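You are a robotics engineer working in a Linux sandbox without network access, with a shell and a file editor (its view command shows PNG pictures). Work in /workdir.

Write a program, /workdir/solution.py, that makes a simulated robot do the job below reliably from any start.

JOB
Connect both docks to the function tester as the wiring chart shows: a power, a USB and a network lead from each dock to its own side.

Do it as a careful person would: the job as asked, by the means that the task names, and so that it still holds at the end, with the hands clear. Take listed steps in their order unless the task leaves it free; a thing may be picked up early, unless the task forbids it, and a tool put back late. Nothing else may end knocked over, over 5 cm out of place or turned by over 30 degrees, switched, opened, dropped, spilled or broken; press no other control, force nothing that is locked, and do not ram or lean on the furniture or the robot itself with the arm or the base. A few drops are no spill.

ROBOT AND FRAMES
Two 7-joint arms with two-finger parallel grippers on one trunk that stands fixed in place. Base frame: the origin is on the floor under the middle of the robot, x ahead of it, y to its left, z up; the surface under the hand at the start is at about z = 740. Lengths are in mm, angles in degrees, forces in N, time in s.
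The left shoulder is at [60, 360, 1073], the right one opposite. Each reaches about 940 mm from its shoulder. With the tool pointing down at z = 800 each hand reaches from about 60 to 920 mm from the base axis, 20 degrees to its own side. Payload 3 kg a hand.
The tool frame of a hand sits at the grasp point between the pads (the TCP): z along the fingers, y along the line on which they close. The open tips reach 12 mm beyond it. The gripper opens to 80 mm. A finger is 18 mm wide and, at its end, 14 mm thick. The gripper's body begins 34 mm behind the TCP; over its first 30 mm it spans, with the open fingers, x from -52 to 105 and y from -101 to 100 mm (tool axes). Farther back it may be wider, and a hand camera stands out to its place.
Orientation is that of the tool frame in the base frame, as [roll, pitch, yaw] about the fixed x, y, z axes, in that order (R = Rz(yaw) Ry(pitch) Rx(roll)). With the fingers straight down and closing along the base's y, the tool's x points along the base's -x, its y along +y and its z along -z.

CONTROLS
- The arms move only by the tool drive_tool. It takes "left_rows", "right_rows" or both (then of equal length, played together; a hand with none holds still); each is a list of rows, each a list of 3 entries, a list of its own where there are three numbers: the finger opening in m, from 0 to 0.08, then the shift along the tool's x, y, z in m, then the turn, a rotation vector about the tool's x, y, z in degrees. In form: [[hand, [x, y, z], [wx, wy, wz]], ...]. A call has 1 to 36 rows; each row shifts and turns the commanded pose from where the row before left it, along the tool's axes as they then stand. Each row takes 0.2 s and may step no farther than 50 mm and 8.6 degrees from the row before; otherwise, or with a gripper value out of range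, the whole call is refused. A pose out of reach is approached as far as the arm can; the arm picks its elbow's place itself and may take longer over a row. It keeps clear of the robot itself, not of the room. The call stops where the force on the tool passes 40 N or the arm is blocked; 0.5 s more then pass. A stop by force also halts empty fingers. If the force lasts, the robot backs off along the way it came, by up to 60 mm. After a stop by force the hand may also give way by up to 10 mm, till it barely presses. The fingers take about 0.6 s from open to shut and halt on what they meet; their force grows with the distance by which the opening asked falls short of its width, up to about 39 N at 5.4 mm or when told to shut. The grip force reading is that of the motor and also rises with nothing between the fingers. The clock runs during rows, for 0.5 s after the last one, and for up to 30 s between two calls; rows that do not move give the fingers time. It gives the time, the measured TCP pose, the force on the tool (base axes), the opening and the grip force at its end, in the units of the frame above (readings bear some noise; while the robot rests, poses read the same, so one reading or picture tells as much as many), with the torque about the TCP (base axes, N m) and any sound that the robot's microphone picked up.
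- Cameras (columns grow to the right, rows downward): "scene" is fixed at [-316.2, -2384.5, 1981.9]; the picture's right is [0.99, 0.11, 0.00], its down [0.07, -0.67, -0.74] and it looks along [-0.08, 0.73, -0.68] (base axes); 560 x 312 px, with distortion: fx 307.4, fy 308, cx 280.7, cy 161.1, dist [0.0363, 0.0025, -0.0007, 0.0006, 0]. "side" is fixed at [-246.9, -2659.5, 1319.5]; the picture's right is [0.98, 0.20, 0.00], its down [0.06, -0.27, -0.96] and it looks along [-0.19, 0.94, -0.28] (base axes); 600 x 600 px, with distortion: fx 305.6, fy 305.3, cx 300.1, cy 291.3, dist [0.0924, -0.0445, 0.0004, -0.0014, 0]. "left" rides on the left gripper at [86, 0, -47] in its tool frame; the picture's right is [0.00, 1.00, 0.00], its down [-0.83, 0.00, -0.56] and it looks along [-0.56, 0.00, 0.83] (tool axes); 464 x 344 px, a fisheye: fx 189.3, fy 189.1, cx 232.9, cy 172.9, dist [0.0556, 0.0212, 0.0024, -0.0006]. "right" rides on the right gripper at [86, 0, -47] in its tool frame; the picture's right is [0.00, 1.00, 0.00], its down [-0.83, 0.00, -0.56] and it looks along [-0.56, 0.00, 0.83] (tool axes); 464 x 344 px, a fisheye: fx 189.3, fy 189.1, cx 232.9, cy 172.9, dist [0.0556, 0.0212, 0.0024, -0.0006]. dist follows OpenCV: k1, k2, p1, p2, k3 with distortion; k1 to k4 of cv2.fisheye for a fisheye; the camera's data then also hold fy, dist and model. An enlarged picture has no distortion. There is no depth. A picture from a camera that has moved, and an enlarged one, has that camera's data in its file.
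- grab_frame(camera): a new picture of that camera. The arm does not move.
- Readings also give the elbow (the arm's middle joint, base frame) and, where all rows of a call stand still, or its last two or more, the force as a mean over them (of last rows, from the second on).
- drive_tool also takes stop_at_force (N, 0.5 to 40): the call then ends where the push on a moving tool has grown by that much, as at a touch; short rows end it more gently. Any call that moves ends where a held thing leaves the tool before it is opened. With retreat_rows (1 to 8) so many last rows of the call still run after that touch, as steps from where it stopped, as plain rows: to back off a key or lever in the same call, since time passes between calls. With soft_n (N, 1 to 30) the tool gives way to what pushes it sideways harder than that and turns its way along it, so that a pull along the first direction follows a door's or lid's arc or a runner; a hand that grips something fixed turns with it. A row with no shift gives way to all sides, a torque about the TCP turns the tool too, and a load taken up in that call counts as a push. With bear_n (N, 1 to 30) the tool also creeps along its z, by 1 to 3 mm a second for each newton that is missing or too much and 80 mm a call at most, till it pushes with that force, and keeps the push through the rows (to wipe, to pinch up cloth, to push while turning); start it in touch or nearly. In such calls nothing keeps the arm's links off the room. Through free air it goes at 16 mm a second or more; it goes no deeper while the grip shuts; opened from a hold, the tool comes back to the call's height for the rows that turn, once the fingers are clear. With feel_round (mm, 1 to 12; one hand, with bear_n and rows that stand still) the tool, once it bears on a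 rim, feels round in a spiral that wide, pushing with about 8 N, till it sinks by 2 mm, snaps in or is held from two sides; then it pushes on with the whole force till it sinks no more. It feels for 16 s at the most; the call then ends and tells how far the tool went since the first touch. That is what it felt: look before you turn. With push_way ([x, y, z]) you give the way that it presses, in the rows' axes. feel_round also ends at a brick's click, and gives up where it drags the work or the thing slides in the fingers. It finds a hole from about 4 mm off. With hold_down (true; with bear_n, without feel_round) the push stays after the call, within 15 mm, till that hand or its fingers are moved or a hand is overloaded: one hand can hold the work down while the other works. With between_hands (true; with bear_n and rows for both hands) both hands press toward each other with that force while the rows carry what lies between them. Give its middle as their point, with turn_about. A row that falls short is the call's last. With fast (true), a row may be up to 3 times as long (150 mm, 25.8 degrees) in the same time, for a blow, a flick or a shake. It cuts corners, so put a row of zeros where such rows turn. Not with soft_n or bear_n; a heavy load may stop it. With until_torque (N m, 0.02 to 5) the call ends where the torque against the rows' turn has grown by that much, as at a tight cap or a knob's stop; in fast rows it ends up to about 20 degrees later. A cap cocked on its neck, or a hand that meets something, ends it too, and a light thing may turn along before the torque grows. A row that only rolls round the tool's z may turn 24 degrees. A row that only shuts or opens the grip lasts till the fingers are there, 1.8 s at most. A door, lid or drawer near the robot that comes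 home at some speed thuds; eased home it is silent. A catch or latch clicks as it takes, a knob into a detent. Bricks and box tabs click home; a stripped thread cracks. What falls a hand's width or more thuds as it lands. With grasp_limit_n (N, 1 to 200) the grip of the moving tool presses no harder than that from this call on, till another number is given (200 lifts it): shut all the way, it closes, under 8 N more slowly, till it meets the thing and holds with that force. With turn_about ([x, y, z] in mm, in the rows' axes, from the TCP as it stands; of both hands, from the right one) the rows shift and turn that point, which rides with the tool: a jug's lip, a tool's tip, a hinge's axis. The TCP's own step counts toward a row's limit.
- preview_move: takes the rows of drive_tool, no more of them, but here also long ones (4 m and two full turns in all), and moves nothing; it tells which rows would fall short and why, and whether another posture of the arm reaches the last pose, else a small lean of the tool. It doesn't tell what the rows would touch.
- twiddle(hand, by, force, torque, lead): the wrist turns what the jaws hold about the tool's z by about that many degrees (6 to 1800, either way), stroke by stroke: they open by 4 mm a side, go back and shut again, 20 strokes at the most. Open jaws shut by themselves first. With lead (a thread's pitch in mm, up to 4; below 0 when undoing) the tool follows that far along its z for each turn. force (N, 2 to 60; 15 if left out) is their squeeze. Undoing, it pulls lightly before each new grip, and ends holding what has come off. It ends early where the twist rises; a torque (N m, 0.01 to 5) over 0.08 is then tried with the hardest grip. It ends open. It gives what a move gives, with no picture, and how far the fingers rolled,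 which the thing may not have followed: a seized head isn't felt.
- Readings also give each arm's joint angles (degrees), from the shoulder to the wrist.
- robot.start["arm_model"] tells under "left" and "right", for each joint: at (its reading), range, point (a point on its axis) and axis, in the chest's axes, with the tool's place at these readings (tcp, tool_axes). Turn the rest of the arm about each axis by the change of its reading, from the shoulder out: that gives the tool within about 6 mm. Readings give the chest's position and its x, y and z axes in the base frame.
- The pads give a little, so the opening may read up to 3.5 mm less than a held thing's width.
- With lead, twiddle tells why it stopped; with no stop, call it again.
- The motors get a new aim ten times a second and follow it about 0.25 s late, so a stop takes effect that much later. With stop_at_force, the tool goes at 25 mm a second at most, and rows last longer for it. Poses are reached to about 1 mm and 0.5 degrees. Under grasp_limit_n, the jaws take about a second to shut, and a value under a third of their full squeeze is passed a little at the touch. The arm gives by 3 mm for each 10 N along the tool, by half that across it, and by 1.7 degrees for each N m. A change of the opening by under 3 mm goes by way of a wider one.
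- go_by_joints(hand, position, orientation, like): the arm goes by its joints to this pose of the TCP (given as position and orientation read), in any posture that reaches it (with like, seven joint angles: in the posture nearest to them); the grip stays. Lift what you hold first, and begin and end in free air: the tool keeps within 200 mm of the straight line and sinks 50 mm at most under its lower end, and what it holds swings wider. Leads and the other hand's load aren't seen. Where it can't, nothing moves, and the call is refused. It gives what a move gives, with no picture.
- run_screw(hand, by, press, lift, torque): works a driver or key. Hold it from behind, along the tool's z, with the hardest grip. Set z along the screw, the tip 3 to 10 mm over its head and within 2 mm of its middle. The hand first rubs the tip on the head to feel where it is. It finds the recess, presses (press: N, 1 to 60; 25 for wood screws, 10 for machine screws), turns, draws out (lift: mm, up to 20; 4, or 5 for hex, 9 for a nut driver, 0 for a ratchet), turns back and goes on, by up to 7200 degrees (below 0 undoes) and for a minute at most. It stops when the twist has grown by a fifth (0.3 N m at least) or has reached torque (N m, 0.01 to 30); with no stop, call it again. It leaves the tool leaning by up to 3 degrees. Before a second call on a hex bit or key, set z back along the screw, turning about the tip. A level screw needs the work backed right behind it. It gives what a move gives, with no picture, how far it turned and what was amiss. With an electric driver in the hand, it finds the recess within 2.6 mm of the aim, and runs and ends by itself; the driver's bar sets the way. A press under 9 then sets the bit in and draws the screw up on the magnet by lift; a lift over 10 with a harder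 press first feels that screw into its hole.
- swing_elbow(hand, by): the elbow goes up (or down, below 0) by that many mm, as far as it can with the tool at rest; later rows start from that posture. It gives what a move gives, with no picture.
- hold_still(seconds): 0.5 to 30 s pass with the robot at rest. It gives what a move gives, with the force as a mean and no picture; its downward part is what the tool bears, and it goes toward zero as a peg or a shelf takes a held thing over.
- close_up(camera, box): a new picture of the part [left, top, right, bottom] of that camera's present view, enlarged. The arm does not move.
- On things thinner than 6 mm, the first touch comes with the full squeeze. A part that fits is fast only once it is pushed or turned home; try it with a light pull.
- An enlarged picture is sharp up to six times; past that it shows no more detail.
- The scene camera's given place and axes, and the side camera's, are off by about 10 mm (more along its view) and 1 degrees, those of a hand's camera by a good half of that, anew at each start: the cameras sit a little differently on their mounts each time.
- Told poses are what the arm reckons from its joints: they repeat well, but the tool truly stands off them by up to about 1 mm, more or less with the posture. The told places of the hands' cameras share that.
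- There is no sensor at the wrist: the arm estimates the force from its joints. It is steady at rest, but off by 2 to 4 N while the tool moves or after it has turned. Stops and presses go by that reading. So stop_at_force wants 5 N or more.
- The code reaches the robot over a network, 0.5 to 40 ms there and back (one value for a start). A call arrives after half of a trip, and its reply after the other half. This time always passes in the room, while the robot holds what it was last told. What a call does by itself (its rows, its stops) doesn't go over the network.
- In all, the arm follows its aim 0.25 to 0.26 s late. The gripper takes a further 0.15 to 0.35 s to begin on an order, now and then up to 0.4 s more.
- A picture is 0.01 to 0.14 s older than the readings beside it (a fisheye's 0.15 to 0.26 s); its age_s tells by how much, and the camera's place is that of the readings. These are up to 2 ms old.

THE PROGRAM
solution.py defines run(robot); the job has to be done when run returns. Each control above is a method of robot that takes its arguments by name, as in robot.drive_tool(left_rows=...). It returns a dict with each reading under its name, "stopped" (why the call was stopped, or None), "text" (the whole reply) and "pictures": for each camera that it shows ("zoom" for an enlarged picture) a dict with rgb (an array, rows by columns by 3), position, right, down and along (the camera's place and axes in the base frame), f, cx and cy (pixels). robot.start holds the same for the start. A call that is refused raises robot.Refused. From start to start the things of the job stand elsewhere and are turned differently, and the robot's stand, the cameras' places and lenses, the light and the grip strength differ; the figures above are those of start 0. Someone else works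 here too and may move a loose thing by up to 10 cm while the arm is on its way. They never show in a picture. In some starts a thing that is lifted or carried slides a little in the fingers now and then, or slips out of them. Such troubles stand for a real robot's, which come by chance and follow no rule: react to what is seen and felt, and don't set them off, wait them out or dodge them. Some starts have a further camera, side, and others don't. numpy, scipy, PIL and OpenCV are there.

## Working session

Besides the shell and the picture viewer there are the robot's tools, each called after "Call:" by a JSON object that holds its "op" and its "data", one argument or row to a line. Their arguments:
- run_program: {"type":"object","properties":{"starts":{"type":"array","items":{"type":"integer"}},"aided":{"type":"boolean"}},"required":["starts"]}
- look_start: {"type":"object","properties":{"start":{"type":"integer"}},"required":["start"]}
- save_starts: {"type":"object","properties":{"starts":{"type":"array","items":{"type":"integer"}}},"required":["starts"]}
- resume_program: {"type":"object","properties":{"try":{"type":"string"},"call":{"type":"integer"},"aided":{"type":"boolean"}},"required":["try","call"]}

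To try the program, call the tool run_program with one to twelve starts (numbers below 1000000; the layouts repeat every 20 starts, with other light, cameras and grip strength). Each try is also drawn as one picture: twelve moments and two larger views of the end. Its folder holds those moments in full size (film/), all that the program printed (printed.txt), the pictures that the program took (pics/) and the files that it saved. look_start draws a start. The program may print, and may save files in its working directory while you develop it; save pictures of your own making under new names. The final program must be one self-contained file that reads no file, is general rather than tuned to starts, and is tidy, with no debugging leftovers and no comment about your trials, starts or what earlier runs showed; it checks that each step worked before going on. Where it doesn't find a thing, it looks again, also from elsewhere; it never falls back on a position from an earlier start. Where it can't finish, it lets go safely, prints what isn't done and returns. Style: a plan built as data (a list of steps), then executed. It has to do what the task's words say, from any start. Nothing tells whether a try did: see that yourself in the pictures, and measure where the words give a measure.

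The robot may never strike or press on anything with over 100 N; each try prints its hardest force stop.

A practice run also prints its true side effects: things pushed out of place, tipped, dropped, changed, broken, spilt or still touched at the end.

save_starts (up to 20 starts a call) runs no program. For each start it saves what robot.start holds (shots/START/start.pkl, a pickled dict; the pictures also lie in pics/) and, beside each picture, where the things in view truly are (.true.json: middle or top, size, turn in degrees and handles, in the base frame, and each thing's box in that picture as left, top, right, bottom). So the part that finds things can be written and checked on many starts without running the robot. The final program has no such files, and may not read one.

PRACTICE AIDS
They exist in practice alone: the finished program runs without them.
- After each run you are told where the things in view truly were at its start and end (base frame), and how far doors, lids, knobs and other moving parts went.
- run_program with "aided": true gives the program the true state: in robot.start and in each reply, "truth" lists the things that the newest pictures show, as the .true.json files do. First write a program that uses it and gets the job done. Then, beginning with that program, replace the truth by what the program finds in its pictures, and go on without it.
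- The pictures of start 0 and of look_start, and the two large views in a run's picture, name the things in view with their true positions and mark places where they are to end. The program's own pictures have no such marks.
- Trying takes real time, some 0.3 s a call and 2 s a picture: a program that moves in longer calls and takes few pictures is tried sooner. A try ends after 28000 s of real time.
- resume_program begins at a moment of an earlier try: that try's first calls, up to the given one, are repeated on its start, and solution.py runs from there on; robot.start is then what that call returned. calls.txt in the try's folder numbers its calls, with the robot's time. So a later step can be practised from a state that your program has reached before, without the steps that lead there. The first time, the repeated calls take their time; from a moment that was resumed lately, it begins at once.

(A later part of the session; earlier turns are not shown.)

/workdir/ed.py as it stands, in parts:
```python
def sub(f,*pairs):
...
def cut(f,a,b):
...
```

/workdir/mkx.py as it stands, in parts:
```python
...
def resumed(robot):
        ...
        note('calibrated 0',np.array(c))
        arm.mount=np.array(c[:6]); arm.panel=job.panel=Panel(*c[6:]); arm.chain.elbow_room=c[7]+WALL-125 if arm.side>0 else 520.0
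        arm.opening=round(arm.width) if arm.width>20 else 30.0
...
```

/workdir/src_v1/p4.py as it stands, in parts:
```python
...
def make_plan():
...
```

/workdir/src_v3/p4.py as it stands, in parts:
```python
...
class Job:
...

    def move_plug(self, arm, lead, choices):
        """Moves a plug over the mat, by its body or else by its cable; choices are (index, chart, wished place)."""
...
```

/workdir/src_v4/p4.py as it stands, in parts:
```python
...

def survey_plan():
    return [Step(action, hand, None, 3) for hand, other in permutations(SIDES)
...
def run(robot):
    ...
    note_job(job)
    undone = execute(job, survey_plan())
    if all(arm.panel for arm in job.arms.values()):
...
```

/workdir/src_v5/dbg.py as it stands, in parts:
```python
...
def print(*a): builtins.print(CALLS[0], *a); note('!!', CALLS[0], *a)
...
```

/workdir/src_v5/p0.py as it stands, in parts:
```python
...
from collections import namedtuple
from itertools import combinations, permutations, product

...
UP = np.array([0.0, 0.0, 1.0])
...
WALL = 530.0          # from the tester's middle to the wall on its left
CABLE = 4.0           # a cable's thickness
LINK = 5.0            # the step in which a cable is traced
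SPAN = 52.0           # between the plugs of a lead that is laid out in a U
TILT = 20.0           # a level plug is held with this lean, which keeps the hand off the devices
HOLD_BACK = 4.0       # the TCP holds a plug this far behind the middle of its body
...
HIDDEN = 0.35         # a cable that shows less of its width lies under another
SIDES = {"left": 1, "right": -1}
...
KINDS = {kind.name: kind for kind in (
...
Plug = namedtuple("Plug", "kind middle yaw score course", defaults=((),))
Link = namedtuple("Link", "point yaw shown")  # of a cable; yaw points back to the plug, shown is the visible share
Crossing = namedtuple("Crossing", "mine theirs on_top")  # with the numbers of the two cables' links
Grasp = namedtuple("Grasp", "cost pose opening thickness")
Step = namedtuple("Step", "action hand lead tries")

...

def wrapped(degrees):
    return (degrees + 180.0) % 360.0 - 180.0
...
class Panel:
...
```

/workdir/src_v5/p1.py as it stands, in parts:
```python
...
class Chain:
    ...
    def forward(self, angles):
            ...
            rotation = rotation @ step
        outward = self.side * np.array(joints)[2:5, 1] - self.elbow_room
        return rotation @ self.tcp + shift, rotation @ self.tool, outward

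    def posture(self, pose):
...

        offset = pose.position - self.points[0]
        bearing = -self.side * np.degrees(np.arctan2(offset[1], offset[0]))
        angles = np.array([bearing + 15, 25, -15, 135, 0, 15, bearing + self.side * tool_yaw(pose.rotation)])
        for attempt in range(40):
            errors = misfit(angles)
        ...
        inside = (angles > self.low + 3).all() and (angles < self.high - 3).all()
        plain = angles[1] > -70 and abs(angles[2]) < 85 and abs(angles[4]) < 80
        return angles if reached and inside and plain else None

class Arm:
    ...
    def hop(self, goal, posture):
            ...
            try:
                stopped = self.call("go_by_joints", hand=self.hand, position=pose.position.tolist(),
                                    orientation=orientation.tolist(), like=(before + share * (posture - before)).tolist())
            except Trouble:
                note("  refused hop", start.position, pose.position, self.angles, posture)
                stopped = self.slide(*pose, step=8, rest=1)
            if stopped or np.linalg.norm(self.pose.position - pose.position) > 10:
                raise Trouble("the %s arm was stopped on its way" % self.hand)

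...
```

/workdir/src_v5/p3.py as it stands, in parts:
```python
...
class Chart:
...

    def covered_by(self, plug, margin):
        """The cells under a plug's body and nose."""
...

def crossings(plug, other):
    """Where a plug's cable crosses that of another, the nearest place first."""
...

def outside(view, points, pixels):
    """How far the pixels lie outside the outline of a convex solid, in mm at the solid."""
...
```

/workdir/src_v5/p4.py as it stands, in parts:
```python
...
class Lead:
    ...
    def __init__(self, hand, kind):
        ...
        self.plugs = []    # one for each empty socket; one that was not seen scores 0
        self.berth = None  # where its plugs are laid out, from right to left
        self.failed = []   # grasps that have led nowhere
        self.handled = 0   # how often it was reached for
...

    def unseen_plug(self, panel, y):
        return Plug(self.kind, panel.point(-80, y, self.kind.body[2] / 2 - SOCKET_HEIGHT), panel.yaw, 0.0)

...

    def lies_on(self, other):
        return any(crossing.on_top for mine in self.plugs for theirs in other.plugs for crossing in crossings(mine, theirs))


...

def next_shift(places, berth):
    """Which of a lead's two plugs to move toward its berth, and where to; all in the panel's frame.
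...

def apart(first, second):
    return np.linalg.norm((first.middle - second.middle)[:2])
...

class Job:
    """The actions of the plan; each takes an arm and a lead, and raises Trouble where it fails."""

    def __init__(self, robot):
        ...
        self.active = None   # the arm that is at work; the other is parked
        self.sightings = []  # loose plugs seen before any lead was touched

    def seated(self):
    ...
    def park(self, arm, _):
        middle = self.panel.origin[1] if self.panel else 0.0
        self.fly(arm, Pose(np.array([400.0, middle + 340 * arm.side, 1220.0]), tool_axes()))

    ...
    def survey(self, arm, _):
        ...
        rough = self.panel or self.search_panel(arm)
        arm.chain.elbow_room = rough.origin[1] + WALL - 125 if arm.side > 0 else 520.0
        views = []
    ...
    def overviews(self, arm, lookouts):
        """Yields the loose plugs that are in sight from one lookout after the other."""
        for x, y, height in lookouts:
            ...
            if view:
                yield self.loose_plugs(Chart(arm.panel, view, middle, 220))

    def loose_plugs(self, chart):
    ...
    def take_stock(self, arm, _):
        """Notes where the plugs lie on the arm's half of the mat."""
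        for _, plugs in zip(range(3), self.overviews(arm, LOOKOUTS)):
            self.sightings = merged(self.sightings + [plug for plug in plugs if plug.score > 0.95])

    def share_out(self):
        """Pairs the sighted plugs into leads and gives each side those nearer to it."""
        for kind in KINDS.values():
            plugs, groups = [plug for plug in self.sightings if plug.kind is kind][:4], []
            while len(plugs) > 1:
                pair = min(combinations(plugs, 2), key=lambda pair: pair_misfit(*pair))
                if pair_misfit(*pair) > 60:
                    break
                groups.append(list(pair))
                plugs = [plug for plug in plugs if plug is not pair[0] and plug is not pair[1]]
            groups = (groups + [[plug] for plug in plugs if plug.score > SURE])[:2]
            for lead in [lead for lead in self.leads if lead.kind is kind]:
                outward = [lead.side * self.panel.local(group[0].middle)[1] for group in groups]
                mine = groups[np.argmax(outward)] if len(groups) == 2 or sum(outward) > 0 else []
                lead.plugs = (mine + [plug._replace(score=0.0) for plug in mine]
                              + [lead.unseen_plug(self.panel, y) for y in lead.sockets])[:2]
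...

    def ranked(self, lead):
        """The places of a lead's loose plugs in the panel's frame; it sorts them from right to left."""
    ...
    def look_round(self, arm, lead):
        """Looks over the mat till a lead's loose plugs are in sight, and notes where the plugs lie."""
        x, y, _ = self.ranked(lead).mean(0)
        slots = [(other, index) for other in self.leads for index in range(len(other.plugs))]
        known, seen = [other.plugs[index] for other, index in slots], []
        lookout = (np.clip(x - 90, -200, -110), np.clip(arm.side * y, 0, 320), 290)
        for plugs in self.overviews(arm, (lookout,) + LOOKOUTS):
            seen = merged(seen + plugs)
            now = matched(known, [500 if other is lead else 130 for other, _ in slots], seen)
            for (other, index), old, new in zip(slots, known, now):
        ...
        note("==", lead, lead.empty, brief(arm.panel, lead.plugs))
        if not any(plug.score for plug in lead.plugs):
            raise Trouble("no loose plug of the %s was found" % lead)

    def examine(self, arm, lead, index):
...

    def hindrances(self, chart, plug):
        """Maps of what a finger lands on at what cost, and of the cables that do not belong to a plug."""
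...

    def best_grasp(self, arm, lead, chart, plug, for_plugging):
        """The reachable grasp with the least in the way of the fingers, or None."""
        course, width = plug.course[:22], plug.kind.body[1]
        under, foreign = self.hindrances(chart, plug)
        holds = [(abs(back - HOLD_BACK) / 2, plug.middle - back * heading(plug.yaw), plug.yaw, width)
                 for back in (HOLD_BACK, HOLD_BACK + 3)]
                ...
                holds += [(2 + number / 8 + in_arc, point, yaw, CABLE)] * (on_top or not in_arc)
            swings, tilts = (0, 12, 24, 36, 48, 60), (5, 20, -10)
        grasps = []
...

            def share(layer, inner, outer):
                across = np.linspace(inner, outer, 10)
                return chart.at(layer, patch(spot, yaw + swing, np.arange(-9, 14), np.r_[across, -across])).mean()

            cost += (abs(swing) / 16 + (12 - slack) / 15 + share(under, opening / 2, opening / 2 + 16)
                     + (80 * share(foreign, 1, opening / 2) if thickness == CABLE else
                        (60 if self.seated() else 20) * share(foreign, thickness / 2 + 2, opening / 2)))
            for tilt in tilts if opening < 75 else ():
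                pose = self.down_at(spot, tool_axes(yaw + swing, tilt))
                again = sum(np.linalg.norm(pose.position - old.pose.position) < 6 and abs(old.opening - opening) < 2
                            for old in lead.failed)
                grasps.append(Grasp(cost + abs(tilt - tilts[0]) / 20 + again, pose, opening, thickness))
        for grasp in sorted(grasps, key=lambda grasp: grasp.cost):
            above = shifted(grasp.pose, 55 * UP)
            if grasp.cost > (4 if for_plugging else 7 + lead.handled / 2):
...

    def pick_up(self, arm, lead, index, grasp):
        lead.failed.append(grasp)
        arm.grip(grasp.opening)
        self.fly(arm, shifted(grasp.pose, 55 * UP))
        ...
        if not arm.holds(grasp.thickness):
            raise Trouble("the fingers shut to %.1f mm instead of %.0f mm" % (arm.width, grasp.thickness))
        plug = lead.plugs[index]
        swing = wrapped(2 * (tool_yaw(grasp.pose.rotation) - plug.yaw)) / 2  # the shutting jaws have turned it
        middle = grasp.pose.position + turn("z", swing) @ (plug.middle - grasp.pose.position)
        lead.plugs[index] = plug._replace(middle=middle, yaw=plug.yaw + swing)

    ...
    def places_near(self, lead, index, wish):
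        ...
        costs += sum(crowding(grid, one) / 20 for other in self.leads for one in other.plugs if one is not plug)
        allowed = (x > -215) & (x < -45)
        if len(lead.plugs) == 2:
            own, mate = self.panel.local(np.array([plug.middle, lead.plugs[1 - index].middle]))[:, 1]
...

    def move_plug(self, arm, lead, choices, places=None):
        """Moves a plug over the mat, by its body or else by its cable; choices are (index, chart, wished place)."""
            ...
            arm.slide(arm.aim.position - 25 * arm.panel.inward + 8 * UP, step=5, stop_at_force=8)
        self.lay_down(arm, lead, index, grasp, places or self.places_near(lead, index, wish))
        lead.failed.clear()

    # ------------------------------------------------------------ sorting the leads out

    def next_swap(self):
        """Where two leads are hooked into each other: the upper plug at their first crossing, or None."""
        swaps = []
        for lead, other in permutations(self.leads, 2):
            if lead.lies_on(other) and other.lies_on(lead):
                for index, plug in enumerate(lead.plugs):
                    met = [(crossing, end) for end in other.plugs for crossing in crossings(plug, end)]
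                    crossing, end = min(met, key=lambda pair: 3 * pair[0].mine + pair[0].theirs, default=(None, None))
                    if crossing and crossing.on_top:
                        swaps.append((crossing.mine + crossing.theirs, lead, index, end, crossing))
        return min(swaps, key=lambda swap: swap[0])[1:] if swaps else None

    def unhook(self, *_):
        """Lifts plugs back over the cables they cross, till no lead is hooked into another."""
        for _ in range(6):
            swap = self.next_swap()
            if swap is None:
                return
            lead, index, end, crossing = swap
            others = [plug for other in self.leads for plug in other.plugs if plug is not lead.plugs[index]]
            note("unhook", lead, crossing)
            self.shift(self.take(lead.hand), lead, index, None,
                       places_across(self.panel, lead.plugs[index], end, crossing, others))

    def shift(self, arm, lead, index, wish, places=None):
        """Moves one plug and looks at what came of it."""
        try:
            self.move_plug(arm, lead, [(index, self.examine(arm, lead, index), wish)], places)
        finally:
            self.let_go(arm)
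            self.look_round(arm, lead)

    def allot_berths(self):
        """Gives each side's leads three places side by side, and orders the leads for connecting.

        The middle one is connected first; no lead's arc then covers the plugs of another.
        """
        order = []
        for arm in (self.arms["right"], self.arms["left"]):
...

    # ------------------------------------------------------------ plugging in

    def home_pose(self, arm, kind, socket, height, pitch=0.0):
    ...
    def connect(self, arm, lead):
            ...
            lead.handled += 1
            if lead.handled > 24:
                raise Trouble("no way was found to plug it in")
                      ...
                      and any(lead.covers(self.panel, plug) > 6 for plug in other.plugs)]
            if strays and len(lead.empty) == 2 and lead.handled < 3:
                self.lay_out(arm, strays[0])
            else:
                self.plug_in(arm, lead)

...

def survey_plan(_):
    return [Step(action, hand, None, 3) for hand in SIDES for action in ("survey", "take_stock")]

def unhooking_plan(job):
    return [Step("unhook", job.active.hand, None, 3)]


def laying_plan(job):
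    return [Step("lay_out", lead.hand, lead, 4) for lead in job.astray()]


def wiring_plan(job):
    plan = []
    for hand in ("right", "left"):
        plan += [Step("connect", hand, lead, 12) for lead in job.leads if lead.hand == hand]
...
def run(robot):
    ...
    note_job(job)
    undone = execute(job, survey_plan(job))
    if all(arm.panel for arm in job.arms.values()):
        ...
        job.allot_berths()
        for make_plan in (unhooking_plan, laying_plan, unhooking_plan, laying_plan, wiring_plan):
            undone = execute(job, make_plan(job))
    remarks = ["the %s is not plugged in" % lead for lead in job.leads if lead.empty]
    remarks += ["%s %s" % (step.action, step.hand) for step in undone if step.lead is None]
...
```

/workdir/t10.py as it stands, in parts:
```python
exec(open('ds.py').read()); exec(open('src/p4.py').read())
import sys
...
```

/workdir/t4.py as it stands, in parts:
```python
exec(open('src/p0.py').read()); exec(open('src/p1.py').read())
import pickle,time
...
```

```bash
cd /workdir && cat ed.py && cat > e1.py <<'EOF'
from ed import *
sub('src/p0.py',
('''SPAN = 52.0           # between the plugs of a lead that is laid out in a U
''','''MIDDLE = 32           # the number of the link in a cable's middle
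SPAN = 58.0           # between the plugs of a lead that is laid out in a U
LEG = 164.0           # from the bend of that U to its plugs
HANG = 185.0          # a lead that is lifted so high by its middle just touches the mat
'''),
('''Crossing = namedtuple("Crossing", "mine theirs on_top")  # with the numbers of the two cables' links
Grasp = namedtuple("Grasp", "cost pose opening thickness")
''','''Lane = namedtuple("Lane", "x y")  # for a lead that points at the panel: the spot between its plugs, in the panel's frame
Grasp = namedtuple("Grasp", "cost pose opening thickness")
'''))
sub('src/p1.py',
('''        outward = self.side * np.array(joints)[2:5, 1] - self.elbow_room
''','''        outward = self.side * np.array(joints)[2:5, 1] + (0, 0, 25) - self.elbow_room
'''),
('''        plain = angles[1] > -70 and abs(angles[2]) < 85 and abs(angles[4]) < 80
''','''        plain = angles[1] > -70 and abs(angles[2]) < 85 and abs(angles[4]) < (80 if angles[3] < 163 else 35)
'''),
('''            try:
                stopped = self.call("go_by_joints", hand=self.hand, position=pose.position.tolist(),
                                    orientation=orientation.tolist(), like=(before + share * (posture - before)).tolist())
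            except Trouble:
                note("  refused hop", start.position, pose.position, self.angles, posture)
                stopped = self.slide(*pose, step=8, rest=1)
''','''            stopped = self.call("go_by_joints", hand=self.hand, position=pose.position.tolist(),
                                orientation=orientation.tolist(), like=(before + share * (posture - before)).tolist())
'''))
cut('src/p3.py','def crossings(plug, other):','def outside(')
sub('src/p3.py',('def outside(','''def lies_over(plug, other):
    """Tells whether a plug or its cable passes over another plug or its cable."""
    courses = [[Link(one.middle + ahead * heading(one.yaw), one.yaw, HIDDEN) for ahead in (20, 0)] + list(one.course)
               for one in (plug, other)]
    first, second = (np.array([complex(*link.point[:2]) for link in course]) for course in courses)
    one, two, gap = np.diff(first)[:, None], np.diff(second), second[:-1] - first[:-1, None]
    skew = (one.conj() * two).imag + 1e-9
    shares = (gap.conj() * two).imag / skew, (gap.conj() * one).imag / skew
    for places in np.argwhere(np.all([(share >= 0) & (share < 1) for share in shares], axis=0)):
        mine, theirs = (min(link.shown for link in course[max(place - 2, 0):place + 4])
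                        for course, place in zip(courses, places))
        if theirs <= HIDDEN and theirs < mine:
            return True
    return False


def outside('''))

P='src/p4.py'
cut(P,'def next_shift(','def apart(')
cut(P,'    # ------------------------------------------------------------ sorting the leads out','    # ------------------------------------------------------------ plugging in')
cut(P,'    def share_out(self):','    def ranked(')
cut(P,'    def hindrances(','    def best_grasp(')
sub(P,
('''        self.berth = None  # where its plugs are laid out, from right to left
''','''        self.berth = None  # the lane in which it waits to be connected
'''),
('''        return any(crossing.on_top for mine in self.plugs for theirs in other.plugs for crossing in crossings(mine, theirs))
''','''        return any(lies_over(mine, theirs) for mine in self.plugs for theirs in other.plugs)

    def blocks(self, panel, lane):
        x, y, _ = panel.local(np.vstack([outline(plug) for plug in self.plugs])).T
        return ((abs(y - lane.y) < 45) & (x < lane.x + 70) & (x > lane.x - LEG - 20)).any()
'''),
('''def apart(first, second):''','''def outline(plug):
    """Points along a plug and its traced cable."""
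    return np.array([plug.middle + 18 * heading(plug.yaw), plug.middle] + [link.point for link in plug.course])


def pair_misfit(first, second):
    """How unlike two plugs look to the ends of one lead, whose traced halves meet or leave the mat side by side."""
    return apart(first, second) / 4 + min(np.linalg.norm(outline(one) - outline(other)[-1], axis=1).min()
                                          for one, other in ((first, second), (second, first)))


def apart(first, second):'''),
('''        self.sightings = []  # loose plugs seen before any lead was touched
''','''        self.sightings = []  # the loose plugs on the whole mat, while nothing has moved since they were seen
'''),
('''np.array([400.0, middle + 340 * arm.side, 1220.0])''','''np.array([390.0, middle + 330 * arm.side, 1420.0])'''),
('''rough.origin[1] + WALL - 125 if''','''rough.origin[1] + WALL - 135 if'''),
('''        """Yields the loose plugs that are in sight from one lookout after the other."""''','''        """Yields a chart of what is in sight from one lookout after the other."""'''),
('''                yield self.loose_plugs(Chart(arm.panel, view, middle, 220))
''','''                yield Chart(arm.panel, view, middle, 220)
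'''),
('''        for _, plugs in zip(range(3), self.overviews(arm, LOOKOUTS)):
            self.sightings = merged(self.sightings + [plug for plug in plugs if plug.score > 0.95])
''','''        for _, chart in zip(range(3), self.overviews(arm, LOOKOUTS)):
            self.sightings = merged(self.sightings + [plug for plug in self.loose_plugs(chart) if plug.score > 0.95])
'''),
('''    def ranked(self, lead):''','''    def share_out(self):
        """Pairs the sighted plugs into leads and gives each side those nearer to it."""
        for kind in KINDS.values():
            plugs = [plug for plug in self.sightings if plug.kind is kind][:4]
            groups = min(([list(order[:2]), list(order[2:])] for order in permutations(plugs)),
                         key=lambda groups: sum(pair_misfit(*group) for group in groups if len(group) == 2))
            groups = [group for group in groups if group]
            for lead in [lead for lead in self.leads if lead.kind is kind]:
                outward = [lead.side * self.panel.local(group[0].middle)[1] for group in groups]
                mine = groups[np.argmax(outward)] if len(groups) == 2 or sum(outward) > 0 else []
                lead.plugs = (mine + [plug._replace(score=0.0, course=()) for plug in mine]
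                              + [lead.unseen_plug(self.panel, y) for y in lead.sockets])[:2]
                note("stock", lead, brief(self.panel, lead.plugs))

    def ranked(self, lead):'''),
('''        """Looks over the mat till a lead's loose plugs are in sight, and notes where the plugs lie."""
        x, y, _ = self.ranked(lead).mean(0)
''','''        """Looks over the mat till a lead's loose plugs are in sight, and notes where they lie; returns the last chart."""
        x, y, _ = self.ranked(lead).mean(0)
'''),
('''        for plugs in self.overviews(arm, (lookout,) + LOOKOUTS):
            seen = merged(seen + plugs)
''','''        chart = None
        for chart in self.overviews(arm, (lookout,) + LOOKOUTS):
            seen = merged(seen + self.loose_plugs(chart))
'''),
('''        if not any(plug.score for plug in lead.plugs):
            raise Trouble("no loose plug of the %s was found" % lead)
''','''        if chart is None or not any(plug.score for plug in lead.plugs):
            raise Trouble("no loose plug of the %s was found" % lead)
        return chart
'''),
('''    def best_grasp(''','''    def hindrances(self, chart, plug, links):
        """Maps of what a finger lands on at what cost, and of the cables other than a plug's own links."""
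        cables = chart.cables * ~chart.covered_by(plug, 2.0)
        under = 6 * cables + 60 * chart.covered_by(plug, 0.0)
        for other in self.loose_plugs(chart):
            if other.score > 1 and apart(plug, other) > 8:
                under += 60 * chart.covered_by(other, 1.0)
        reach = np.where(chart.tints[plug.kind.name] < chart.cables, 3.5, 6.0)
        for link in links:
            cables[np.linalg.norm((chart.points - link.point)[..., :2], axis=-1) < reach] *= link.shown < HIDDEN
        for y, kind in self.seated().items():  # near its socket a cable hangs in the air; a finger would unplug it
            hanging = chart.tints[kind.name] * cables * (np.hypot(chart.x + 30, chart.y - y) < 55)
            under += 200 * cv2.dilate(np.float32(hanging > 0.6), np.ones((5, 5)))
        return under, cables

    def best_grasp('''),
('''        under, foreign = self.hindrances(chart, plug)
''','''        under, foreign = self.hindrances(chart, plug, plug.course[:24])
'''),
('''(0, 12, 24, 36, 48, 60), (5, 20, -10)''','''(0, 12, 24, 36, 48, 60), (0, 20, -12, -24)'''),
('''
            def share(layer, inner, outer):
                across = np.linspace(inner, outer, 10)
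                return chart.at(layer, patch(spot, yaw + swing, np.arange(-9, 14), np.r_[across, -across])).mean()

            cost += (abs(swing) / 16 + (12 - slack) / 15 + share(under, opening / 2, opening / 2 + 16)
                     + (80 * share(foreign, 1, opening / 2) if thickness == CABLE else
                        (60 if self.seated() else 20) * share(foreign, thickness / 2 + 2, opening / 2)))
            for tilt in tilts if opening < 75 else ():
                pose = self.down_at(spot, tool_axes(yaw + swing, tilt))
                again = sum(np.linalg.norm(pose.position - old.pose.position) < 6 and abs(old.opening - opening) < 2
                            for old in lead.failed)
                grasps.append(Grasp(cost + abs(tilt - tilts[0]) / 20 + again, pose, opening, thickness))
''','''            gap, weight = (1, 80) if thickness == CABLE else (thickness / 2 + 2, 60 if self.seated() else 20)
            cost += (abs(swing) / 16 + (12 - slack) / 15
                     + chart.beside(under, spot, yaw + swing, opening / 2, opening / 2 + 16)
                     + chart.beside(foreign, spot, yaw + swing, gap, opening / 2) * weight)
            for tilt in tilts if opening < 75 else ():
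                pose = self.down_at(spot, tool_axes(yaw + swing, tilt))
                grasps.append(Grasp(cost + abs(tilt - tilts[0]) / 20 + lead.misses(pose, opening), pose, opening, thickness))
'''),
('''    def lies_on(self, other):''','''    def misses(self, pose, opening):
        """How often much the same grasp has led nowhere."""
        return sum(np.linalg.norm(pose.position - old.pose.position) < 6 and abs(old.opening - opening) < 2
                   for old in self.failed)

    def lies_on(self, other):'''),
('''    def pick_up(self, arm, lead, index, grasp):
        lead.failed.append(grasp)
''','''    def seize(self, arm, lead, grasp):
        lead.failed.append(grasp)
'''),
('''            raise Trouble("the fingers shut to %.1f mm instead of %.0f mm" % (arm.width, grasp.thickness))
''','''            raise Trouble("the fingers shut to %.1f mm instead of %.0f mm" % (arm.width, grasp.thickness))

    def pick_up(self, arm, lead, index, grasp):
        self.seize(arm, lead, grasp)
'''),
('''        allowed = (x > -215) & (x < -45)
''','''        anchor = outline(plug)[:MIDDLE - 6][-1]  # a cable that is pushed toward it kinks
        costs += np.maximum(0, np.linalg.norm(plug.middle - anchor) - np.linalg.norm(grid.middle - anchor, axis=1) - 15) / 20
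        allowed = (x > -215) & (x < -45)
'''),
('''    def move_plug(self, arm, lead, choices, places=None):''','''    def move_plug(self, arm, lead, choices):'''),
('''places or self.places_near(lead, index, wish))''','''self.places_near(lead, index, wish))'''),
('''    # ------------------------------------------------------------ plugging in
''','''    # ------------------------------------------------------------ sorting the leads out

    def allot_berths(self):
        """Gives each side's leads three lanes side by side, and orders the leads for connecting.

        The middle one is connected first; no lead's arc then covers the plugs of another.
        """
        order = []
        for arm in (self.arms["right"], self.arms["left"]):
            inner, between, outer = sorted((lead for lead in self.leads if lead.hand == arm.hand),
                                           key=lambda lead: arm.side * self.ranked(lead)[:, 1].mean())
            for lead, x, y in ((between, -100, 154), (outer, -100, between.kind.sockets[1] + 68), (inner, -155, 54)):
                while x < -60 and not all(self.is_handy(arm, self.panel.point(x - 8, arm.side * y + half))
                                          for half in (-SPAN / 2, SPAN / 2)):
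                    x += 5
                lead.berth = Lane(x, arm.side * y)
                order.append(lead)
                note("berth", lead, lead.berth)
        self.leads = order

    def is_laid_out(self, lead):
        """Tells whether a lead lies straight in its berth."""
        places, (x, y) = self.ranked(lead), lead.berth
        return all(-45 < place[0] - x < 25 and self.is_handy(self.arms[lead.hand], plug.middle)
                   and abs(self.panel.local(outline(plug)[:24])[:, 1] - y - half).max() < 22
                   for plug, place, half in zip(lead.plugs, places, (-SPAN / 2, SPAN / 2)))

    def next_lead(self):
        """Which lead to move now and the lanes for it, best first; None when all are in their berths.

        A lead on top goes first, and waits in a spare lane if others are in its berth.
        """
        astray, moves = [lead for lead in self.leads if lead.handled < 6 and not self.is_laid_out(lead)], []
        for lead in self.leads:
            others = [other for other in self.leads if other is not lead]
            waiting = [other for other in astray if other is not lead]
            lanes = [(6 * any(other.blocks(self.panel, lead.berth) for other in others), lead.berth)] * (lead in astray)
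            if any(lead.lies_on(other) or lead.blocks(self.panel, other.berth) for other in waiting):
                spare = [Lane(x, lead.side * y) for y in range(55, 400 + 30 * lead.side, 20) for x in (-100, -50, 0)
                         if y > 330 or x < -60]
                lanes += [(2 + abs(lane.y) / 1000, lane) for lane in spare
                          if not any(other.blocks(self.panel, lane) for other in others)
                          and all(abs(lane.y - other.berth.y) > 84 for other in waiting)]
            if lanes and lead.handled < 6:
                effort = 4 * any(other.lies_on(lead) for other in others) + lead.handled + (lead.hand != self.active.hand) / 3
                moves.append((effort + min(lanes)[0], lead, [lane for _, lane in sorted(lanes)]))
        return min(moves, key=lambda move: move[0])[1:] if moves else None

    def middle_grips(self, lead, chart):
        """Places near the middle of a cable where it can be gripped alone: cost, link, opening; the best first."""
        grips, front = [], np.mean([plug.middle for plug in lead.plugs], axis=0)
        for plug in lead.plugs:
            under, foreign = self.hindrances(chart, plug, plug.course[MIDDLE - 12:])
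            for (number, link), opening in product(list(enumerate(plug.course))[MIDDLE - 6:MIDDLE + 1], (18, 13, 9)):
                askew = abs(np.cos(np.radians(link.yaw - bearing(front - link.point))))
                if min(near.shown for near in plug.course[number - 2:number + 3]) > HIDDEN and len(plug.course) > number + 3:
                    grips.append(((MIDDLE - number) / 3 + (18 - opening) / 10 + 20 * max(0, askew - 0.75)
                                  + chart.beside(under, link.point, link.yaw, opening / 2, opening / 2 + 16) * 6
                                  + chart.beside(foreign, link.point, link.yaw, 1, opening / 2) * 80
                                  + lead.misses(self.down_at(link.point, tool_axes()), opening), link, opening))
        return sorted((grip for grip in grips if grip[0] < 3 + lead.handled), key=lambda grip: grip[0])

    def hanging_way(self, lead, grip, lane):
        """The poses that lift a lead by its middle till it hangs free, and then lay it down taut in a lane."""
        ahead = (np.mean([plug.middle for plug in lead.plugs], axis=0) - grip.position) * (1, 1, 0)
        way = [shifted(grip, 200 * np.sin(angle) * UP + (1 - np.cos(angle)) * ahead) for angle in np.radians((15, 40, 65))]
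        height = 320 if max(lane.x, *self.ranked(lead)[:, 0]) > -40 else 240
        end = self.down_at(self.panel.point(lane.x - LEG, lane.y), turn("z", self.panel.yaw - bearing(ahead)) @ grip.rotation)
        drag = 40 if abs(lane.y) > 320 else np.clip(-55 - lane.x, 10, 40)
        way += [shifted(grip, ahead + height * UP), shifted(end, (HANG + drag) * self.panel.inward + height * UP)]
        return way + [shifted(end, HANG * np.cos(angle) * UP + (HANG * (1 - np.sin(angle)) + drag * (1 - angle / 1.5))
                              * self.panel.inward) for angle in np.radians((0, 17, 34, 51, 68, 84))]

    def best_lift(self, lead, chart, lanes):
        """The arm, the grasp, the lane and the way for moving a lead by its middle, or None."""
        arms = sorted(self.arms.values(), key=lambda arm: arm.hand != lead.hand)
        grips = self.middle_grips(lead, chart)[:4]
        for lane, (cost, link, opening), arm in product(lanes[:8], grips[::3], arms):
            yaws = sorted((link.yaw, link.yaw + 180), key=lambda yaw: arm.side * wrapped(yaw - self.panel.yaw))
            for (tilt, roll), yaw in product(LEANS, yaws):
                grip = self.down_at(link.point, tool_axes(yaw, tilt, roll))
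                way = self.hanging_way(lead, grip, lane)
                if (arm.reaches(way[-1], grip, shifted(grip, 55 * UP), *way[:-1])
                        and self.is_clear(arm, [grip] + way, opening, 8)):
                    return arm, Grasp(cost, grip, opening, CABLE), lane, way
        return None

    def draw_forward(self, arm, lead):
        """Pulls a lead ahead by its plugs, so that its middle comes onto the mat or out from among others."""
        places = self.ranked(lead)
        x = np.clip(places[:, 0].mean() + 45, -80, -50)
        y = places[:, 1].mean() + (x - places[:, 0].mean()) * np.mean([heading(plug.yaw)[1] for plug in lead.plugs])
        for index in np.argsort(places[:, 0]):
            self.move_plug(arm, lead, [(index, self.examine(arm, lead, index), (x, y + (index - 0.5) * SPAN))])
            self.look_round(arm, lead)
            self.ranked(lead)

    def lay_out(self, lead, lanes):
        """Moves a lead into one of the lanes, or at least nearer to being lifted."""
        lead.handled += 1
        lift = self.best_lift(lead, self.look_round(self.take(lead.hand), lead), lanes)
        if lift is None:
            return self.draw_forward(self.active, lead)
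        arm, grasp, lane, way = lift
        note("  lift", lead, arm.hand, "at", arm.panel.local(grasp.pose.position)[:2].round(), "to", lane)
        self.seize(self.take(arm.hand), lead, grasp)
        if arm.slide(way[0].position, step=5, stop_at_force=10) and arm.is_loaded():
            raise Trouble("the lead is caught")
        for pose in way[1:]:
            if not arm.is_loaded():
                raise Trouble("the lead slipped from the fingers")
            arm.travel(pose)
        lead.plugs = [lead.unseen_plug(self.panel, lane.y + half, lane.x) for half in (-SPAN / 2, SPAN / 2)]
        lead.failed.clear()
        self.let_go(arm)
        self.look_round(self.take(lead.hand), lead)

    def sort_out(self, *_):
        """Lays every lead out in its berth, and takes stock anew after whatever may have dragged other leads along."""
        while True:
            if self.sightings == []:
                for hand in sorted(SIDES, key=lambda hand: hand != self.active.hand):
                    self.take_stock(self.take(hand), None)
                self.share_out()
            move = self.next_lead()
            if move is None:
                return
            known, self.sightings = self.sightings, []
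            covered = any(other.lies_on(move[0]) for other in self.leads if other is not move[0])
            note("lay out", move[0], move[1][:2], "covered" * covered)
            self.lay_out(*move)
            if not covered:
                self.sightings = known

    # ------------------------------------------------------------ plugging in
'''),
('''    def unseen_plug(self, panel, y):
        return Plug(self.kind, panel.point(-80, y,''','''    def unseen_plug(self, panel, y, x=-80):
        return Plug(self.kind, panel.point(x, y,'''),
('''                self.lay_out(arm, strays[0])
            else:
                self.plug_in(arm, lead)''','''                self.lay_out(strays[0], [strays[0].berth])
            else:
                self.plug_in(arm, lead)
            self.take(lead.hand)'''),
('''            if lead.handled > 24:''','''            if lead.handled > 28:'''),
('''            if strays and len(lead.empty) == 2 and lead.handled < 3:''','''            strays = [other for other in strays if other.handled < 8]
            if strays and len(lead.empty) == 2:'''),
('''

class Job:''','''
# Tilt and roll that the hand may have when it grips the middle of a cable.
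LEANS = ((0, 0), (14, 0), (-14, 0), (0, -10), (0, 10), (28, 0), (-28, 0))


class Job:'''),
('''def unhooking_plan(job):
    return [Step("unhook", job.active.hand, None, 3)]


def laying_plan(job):
    return [Step("lay_out", lead.hand, lead, 4) for lead in job.astray()]


def wiring_plan(job):
    plan = []
''','''def wiring_plan(job):
    plan = [Step("sort_out", job.active.hand, None, 20)]
'''),
('''        for make_plan in (unhooking_plan, laying_plan, unhooking_plan, laying_plan, wiring_plan):
            undone = execute(job, make_plan(job))
''','''        undone = execute(job, wiring_plan(job))
'''),
('def survey_plan(_):','def survey_plan():'),('survey_plan(job))','survey_plan())'))
sub('src/p3.py',('''    def covered_by(self''','''    def beside(self, layer, spot, yaw, inner, outer):
        """A layer's mean over two strips as wide as a finger, on either side of a spot."""
        across = np.linspace(inner, outer, 10)
        return self.at(layer, patch(spot, yaw, np.arange(-9, 14), np.r_[across, -across])).mean()

    def covered_by(self'''))
sub('src/p0.py',('''def wrapped(degrees):''','''def bearing(vector):
    return np.degrees(np.arctan2(vector[1], vector[0]))


def wrapped(degrees):'''),('from itertools import combinations, permutations, product','from itertools import permutations, product'))
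sub('src/p1.py',('''        offset = pose.position - self.points[0]
        bearing = -self.side * np.degrees(np.arctan2(offset[1], offset[0]))
        angles = np.array([bearing + 15, 25, -15, 135, 0, 15, bearing + self.side * tool_yaw(pose.rotation)])
''','''        swivel = -self.side * bearing(pose.position - self.points[0])
        angles = np.array([swivel + 15, 25, -15, 135, 0, 15, swivel + self.side * tool_yaw(pose.rotation)])
'''))
EOF
python3 e1.py && sh build.sh && sed -i 's/WALL-125/WALL-135/' t16.py mkx.py && cat > t23.py <<'EOF'
from t19 import *
for run in sys.argv[1:]:
    job,charts=stock(run); job.active=job.arms['right']; job.allot_berths()
    print(run,[tuple(int(v) for v in l.berth) for l in job.leads])
    moved=set()
    for k in range(16):
        m=job.next_lead()
        if not m: break
        l,lanes=m; l.handled+=1; t0=time.time()
        cov=any(o.lies_on(l) for o in job.leads if o is not l)
        if l in moved: c=charts[0]; job.hindrances=lambda *a:(0*c.cables,0*c.cables)
        else:
            mid=outline(l.plugs[0])[:MIDDLE].mean(0); c=min(charts,key=lambda c:np.linalg.norm(c.view.origin-mid)); job.__dict__.pop('hindrances',None)
        lift=job.best_lift(l,c,lanes); job.active=job.arms[l.hand]
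        if lift: lane=lift[2]; s='%s%s %.1f/%d y%d'%(lift[0].hand[0],tuple(int(v) for v in lane),lift[1].cost,lift[1].opening,tool_yaw(lift[1].pose.rotation)); yaw=0
        else: p=job.ranked(l); lane=Lane(np.clip(p[:,0].mean()+45,-80,-50),p[:,1].mean()); s='PULL(%d,%d)%s'%(*p.mean(0)[:2],'' if not job.middle_grips(l,c) else ' unreachable')
        print('  |',l.hand[0]+l.kind.name[0]+'*'*cov,s,'%.0fs'%(time.time()-t0),end='')
        P=job.panel; l.plugs=[]; moved.add(l)
        for sg in (-1,1):
            pts=[(lane.x-23-5*i,lane.y+sg*29,0) for i in range(23)]+[(lane.x-135-29*np.sin(a),lane.y+sg*29*np.cos(a),-sg*np.degrees(a)) for a in np.linspace(0,np.pi,19)]
            l.plugs.append(Plug(l.kind,P.point(lane.x,lane.y+sg*29,-30),0,1.4,[Link(P.point(x,y,-30),-w,1) for x,y,w in pts]))
    print()
EOF
timeout 570 python3 t23.py 020_start1 020_start14 020_start17 020_start12 2>&1 | tail -40
```

```text
def sub(f,*pairs):
    p=open(f).read()
    for a,b in pairs:
        assert p.count(a)==1,(f,a,p.count(a))
        p=p.replace(a,b)
    open(f,'w').write(p)
def cut(f,a,b):
    p=open(f).read(); return p[p.index(a):p.index(b)]
020_start1 [(-100, -154), (-80, -252), (-155, -54), (-100, 154), (-60, 324), (-155, 54)]
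  | rn l(-80, -252) 0.0/18 y-112 4s  | rp r(-100, -154) 0.0/18 y61 9s  | rU r(-155, -54) 0.0/18 y73 8s  | lp l(-155, 54) 0.0/18 y-99 9s  | lU* PULL(-59,270) 12s  | ln l(-100, 154) 3.3/18 y-84 9s  | lU r(-60, 324) 0.0/18 y90 0s
020_start14 [(-100, -154), (-80, -252), (-155, -54), (-100, 154), (-60, 324), (-155, 54)]
  | rp r(-100, -154) 0.0/18 y94 4s  | rn PULL(34,-343) unreachable 9s  | lU PULL(-159,262) 10s  | lU r(-60, 324) 0.0/18 y90 0s  | rn l(-80, -252) 0.0/18 y-90 0s  | rU* r(-155, -54) 0.0/18 y76 5s  | lp l(-155, 54) 0.0/18 y-87 6s
020_start17 [(-100, -154), (-100, -252), (-155, -54), (-100, 154), (-100, 324), (-155, 54)]
  | rn r(-100, -252) 0.0/18 y69 6s  | lp l(-155, 54) 2.8/18 y-21 8s  | ln PULL(-153,141) 13s  | lU PULL(-179,252) 10s  | lU l(-100, 324) 0.0/18 y-90 0s  | rp r(-100, -335) 3.7/13 y67 6s  | rU r(-155, -54) 2.4/9 y108 8s  | rp r(-100, -154) 0.0/18 y90 0s
020_start12 [(-100, -154), (-100, -252), (-155, -54), (-100, 154), (-100, 324), (-155, 54)]
  | rU r(-155, -54) 0.0/18 y85 7s  | lU l(-100, 324) 0.0/18 y-108 6s  | lp l(-155, 54) 0.2/18 y-111 8s  | ln PULL(-148,153) 16s  | rp r(-100, -135) 0.0/18 y100 5s  | rn PULL(-71,-241) 8s  | rn r(-100, -252) 0.0/18 y90 0s
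```

```bash
cd /workdir && wc -l src/*.py && grep -n "def \|^class " src/p4.py && grep -n "def \|^class " src/p3.py
```

```text
    23 src/dbg.py
   146 src/p0.py
   163 src/p1.py
   116 src/p2.py
   234 src/p3.py
   906 src/p4.py
    37 src/x_bight.py
    52 src/x_link.py
    67 src/x_phys.py
    22 src/x_probe.py
    31 src/x_survey.py
    71 src/x_tol.py
    65 src/x_tray.py
  1933 total
4:class Lead:
7:    def __init__(self, hand, kind):
16:    def __str__(self):
19:    def unseen_plug(self, panel, y, x=-80):
22:    def covers(self, panel, plug):
30:    def misses(self, pose, opening):
35:    def lies_on(self, other):
38:    def blocks(self, panel, lane):
43:def crowding(first, second):
52:def next_shift(places, berth):
68:def places_across(panel, plug, other, crossing, others):
78:    def cost(place):
86:def pair_misfit(first, second):
92:def outline(plug):
97:def pair_misfit(first, second):
103:def apart(first, second):
107:def merged(plugs):
116:def matched(known, ranges, seen):
139:class Job:
142:    def __init__(self, robot):
149:    def seated(self):
152:    def connected(self):
157:    def room(self, arm, pose, opening):
163:    def is_clear(self, arm, poses, opening, margin=1.0):
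167:    def fly(self, arm, pose):
173:    def park(self, arm, _):
177:    def take(self, hand):
184:    def look_from(self, arm, poses, points):
193:    def down_at(self, spot, rotation):
198:    def lower(self, arm, spot):
205:    def let_go(self, arm):
222:    def survey(self, arm, _):
238:    def search_panel(self, arm):
248:    def overviews(self, arm, lookouts):
258:    def loose_plugs(self, chart):
262:    def take_stock(self, arm, _):
267:    def share_out(self):
285:    def share_out(self):
299:    def ranked(self, lead):
304:    def look_round(self, arm, lead):
323:    def examine(self, arm, lead, index):
343:    def hindrances(self, chart, plug):
358:    def hindrances(self, chart, plug, links):
373:    def best_grasp(self, arm, lead, chart, plug, for_plugging):
409:    def seize(self, arm, lead, grasp):
419:    def pick_up(self, arm, lead, index, grasp):
426:    def carry(self, arm, goal):
445:    def is_handy(self, arm, middle):
450:    def places_near(self, lead, index, wish):
472:    def lay_down(self, arm, lead, index, grasp, places):
486:    def move_plug(self, arm, lead, choices):
502:    def next_swap(self):
514:    def unhook(self, *_):
526:    def shift(self, arm, lead, index, wish, places=None):
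534:    def allot_berths(self):
554:    def astray(self):
556:        def hindrance(lead):
569:    def lay_out(self, arm, lead):
581:    def allot_berths(self):
599:    def is_laid_out(self, lead):
606:    def next_lead(self):
627:    def middle_grips(self, lead, chart):
641:    def hanging_way(self, lead, grip, lane):
652:    def best_lift(self, lead, chart, lanes):
666:    def draw_forward(self, arm, lead):
676:    def lay_out(self, lead, lanes):
696:    def sort_out(self, *_):
715:    def home_pose(self, arm, kind, socket, height, pitch=0.0):
721:    def line_up(self, arm, kind, socket, height):
741:    def push_home(self, arm, kind, home):
755:    def release(self, arm, kind):
761:    def insert(self, arm, kind, socket):
769:    def next_moves(self, lead):
778:    def plug_in(self, arm, lead):
806:    def connect(self, arm, lead):
824:    def reseat(self, arm, kind, socket, gap):
838:    def inspect(self, arm, _):
865:def survey_plan():
869:def wiring_plan(job):
877:def execute(job, plan):
896:def run(robot):
4:def mat_brightness(rgb):
12:def tints(rgb, sheen):
22:def patch(middle, yaw, along, across):
28:class Chart:
31:    def __init__(self, panel, view, middle, reach):
47:    def at(self, layer, points):
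52:    def beside(self, layer, spot, yaw, inner, outer):
57:    def covered_by(self, plug, margin):
63:    def plugs(self, kind, seated):
94:    def traced(self, plug):
114:def crossings(plug, other):
131:def lies_over(plug, other):
147:def outside(view, points, pixels):
156:def fit_plug(chart, plug, alike):
171:    def distance(values, solid, pixels):
179:        def misfit(values):
189:def held_frame(pose):
194:def measure_held(shots, kind, height):
202:    def edge(along, across, z):
225:def seating_gap(view, panel, kind, offset):
```

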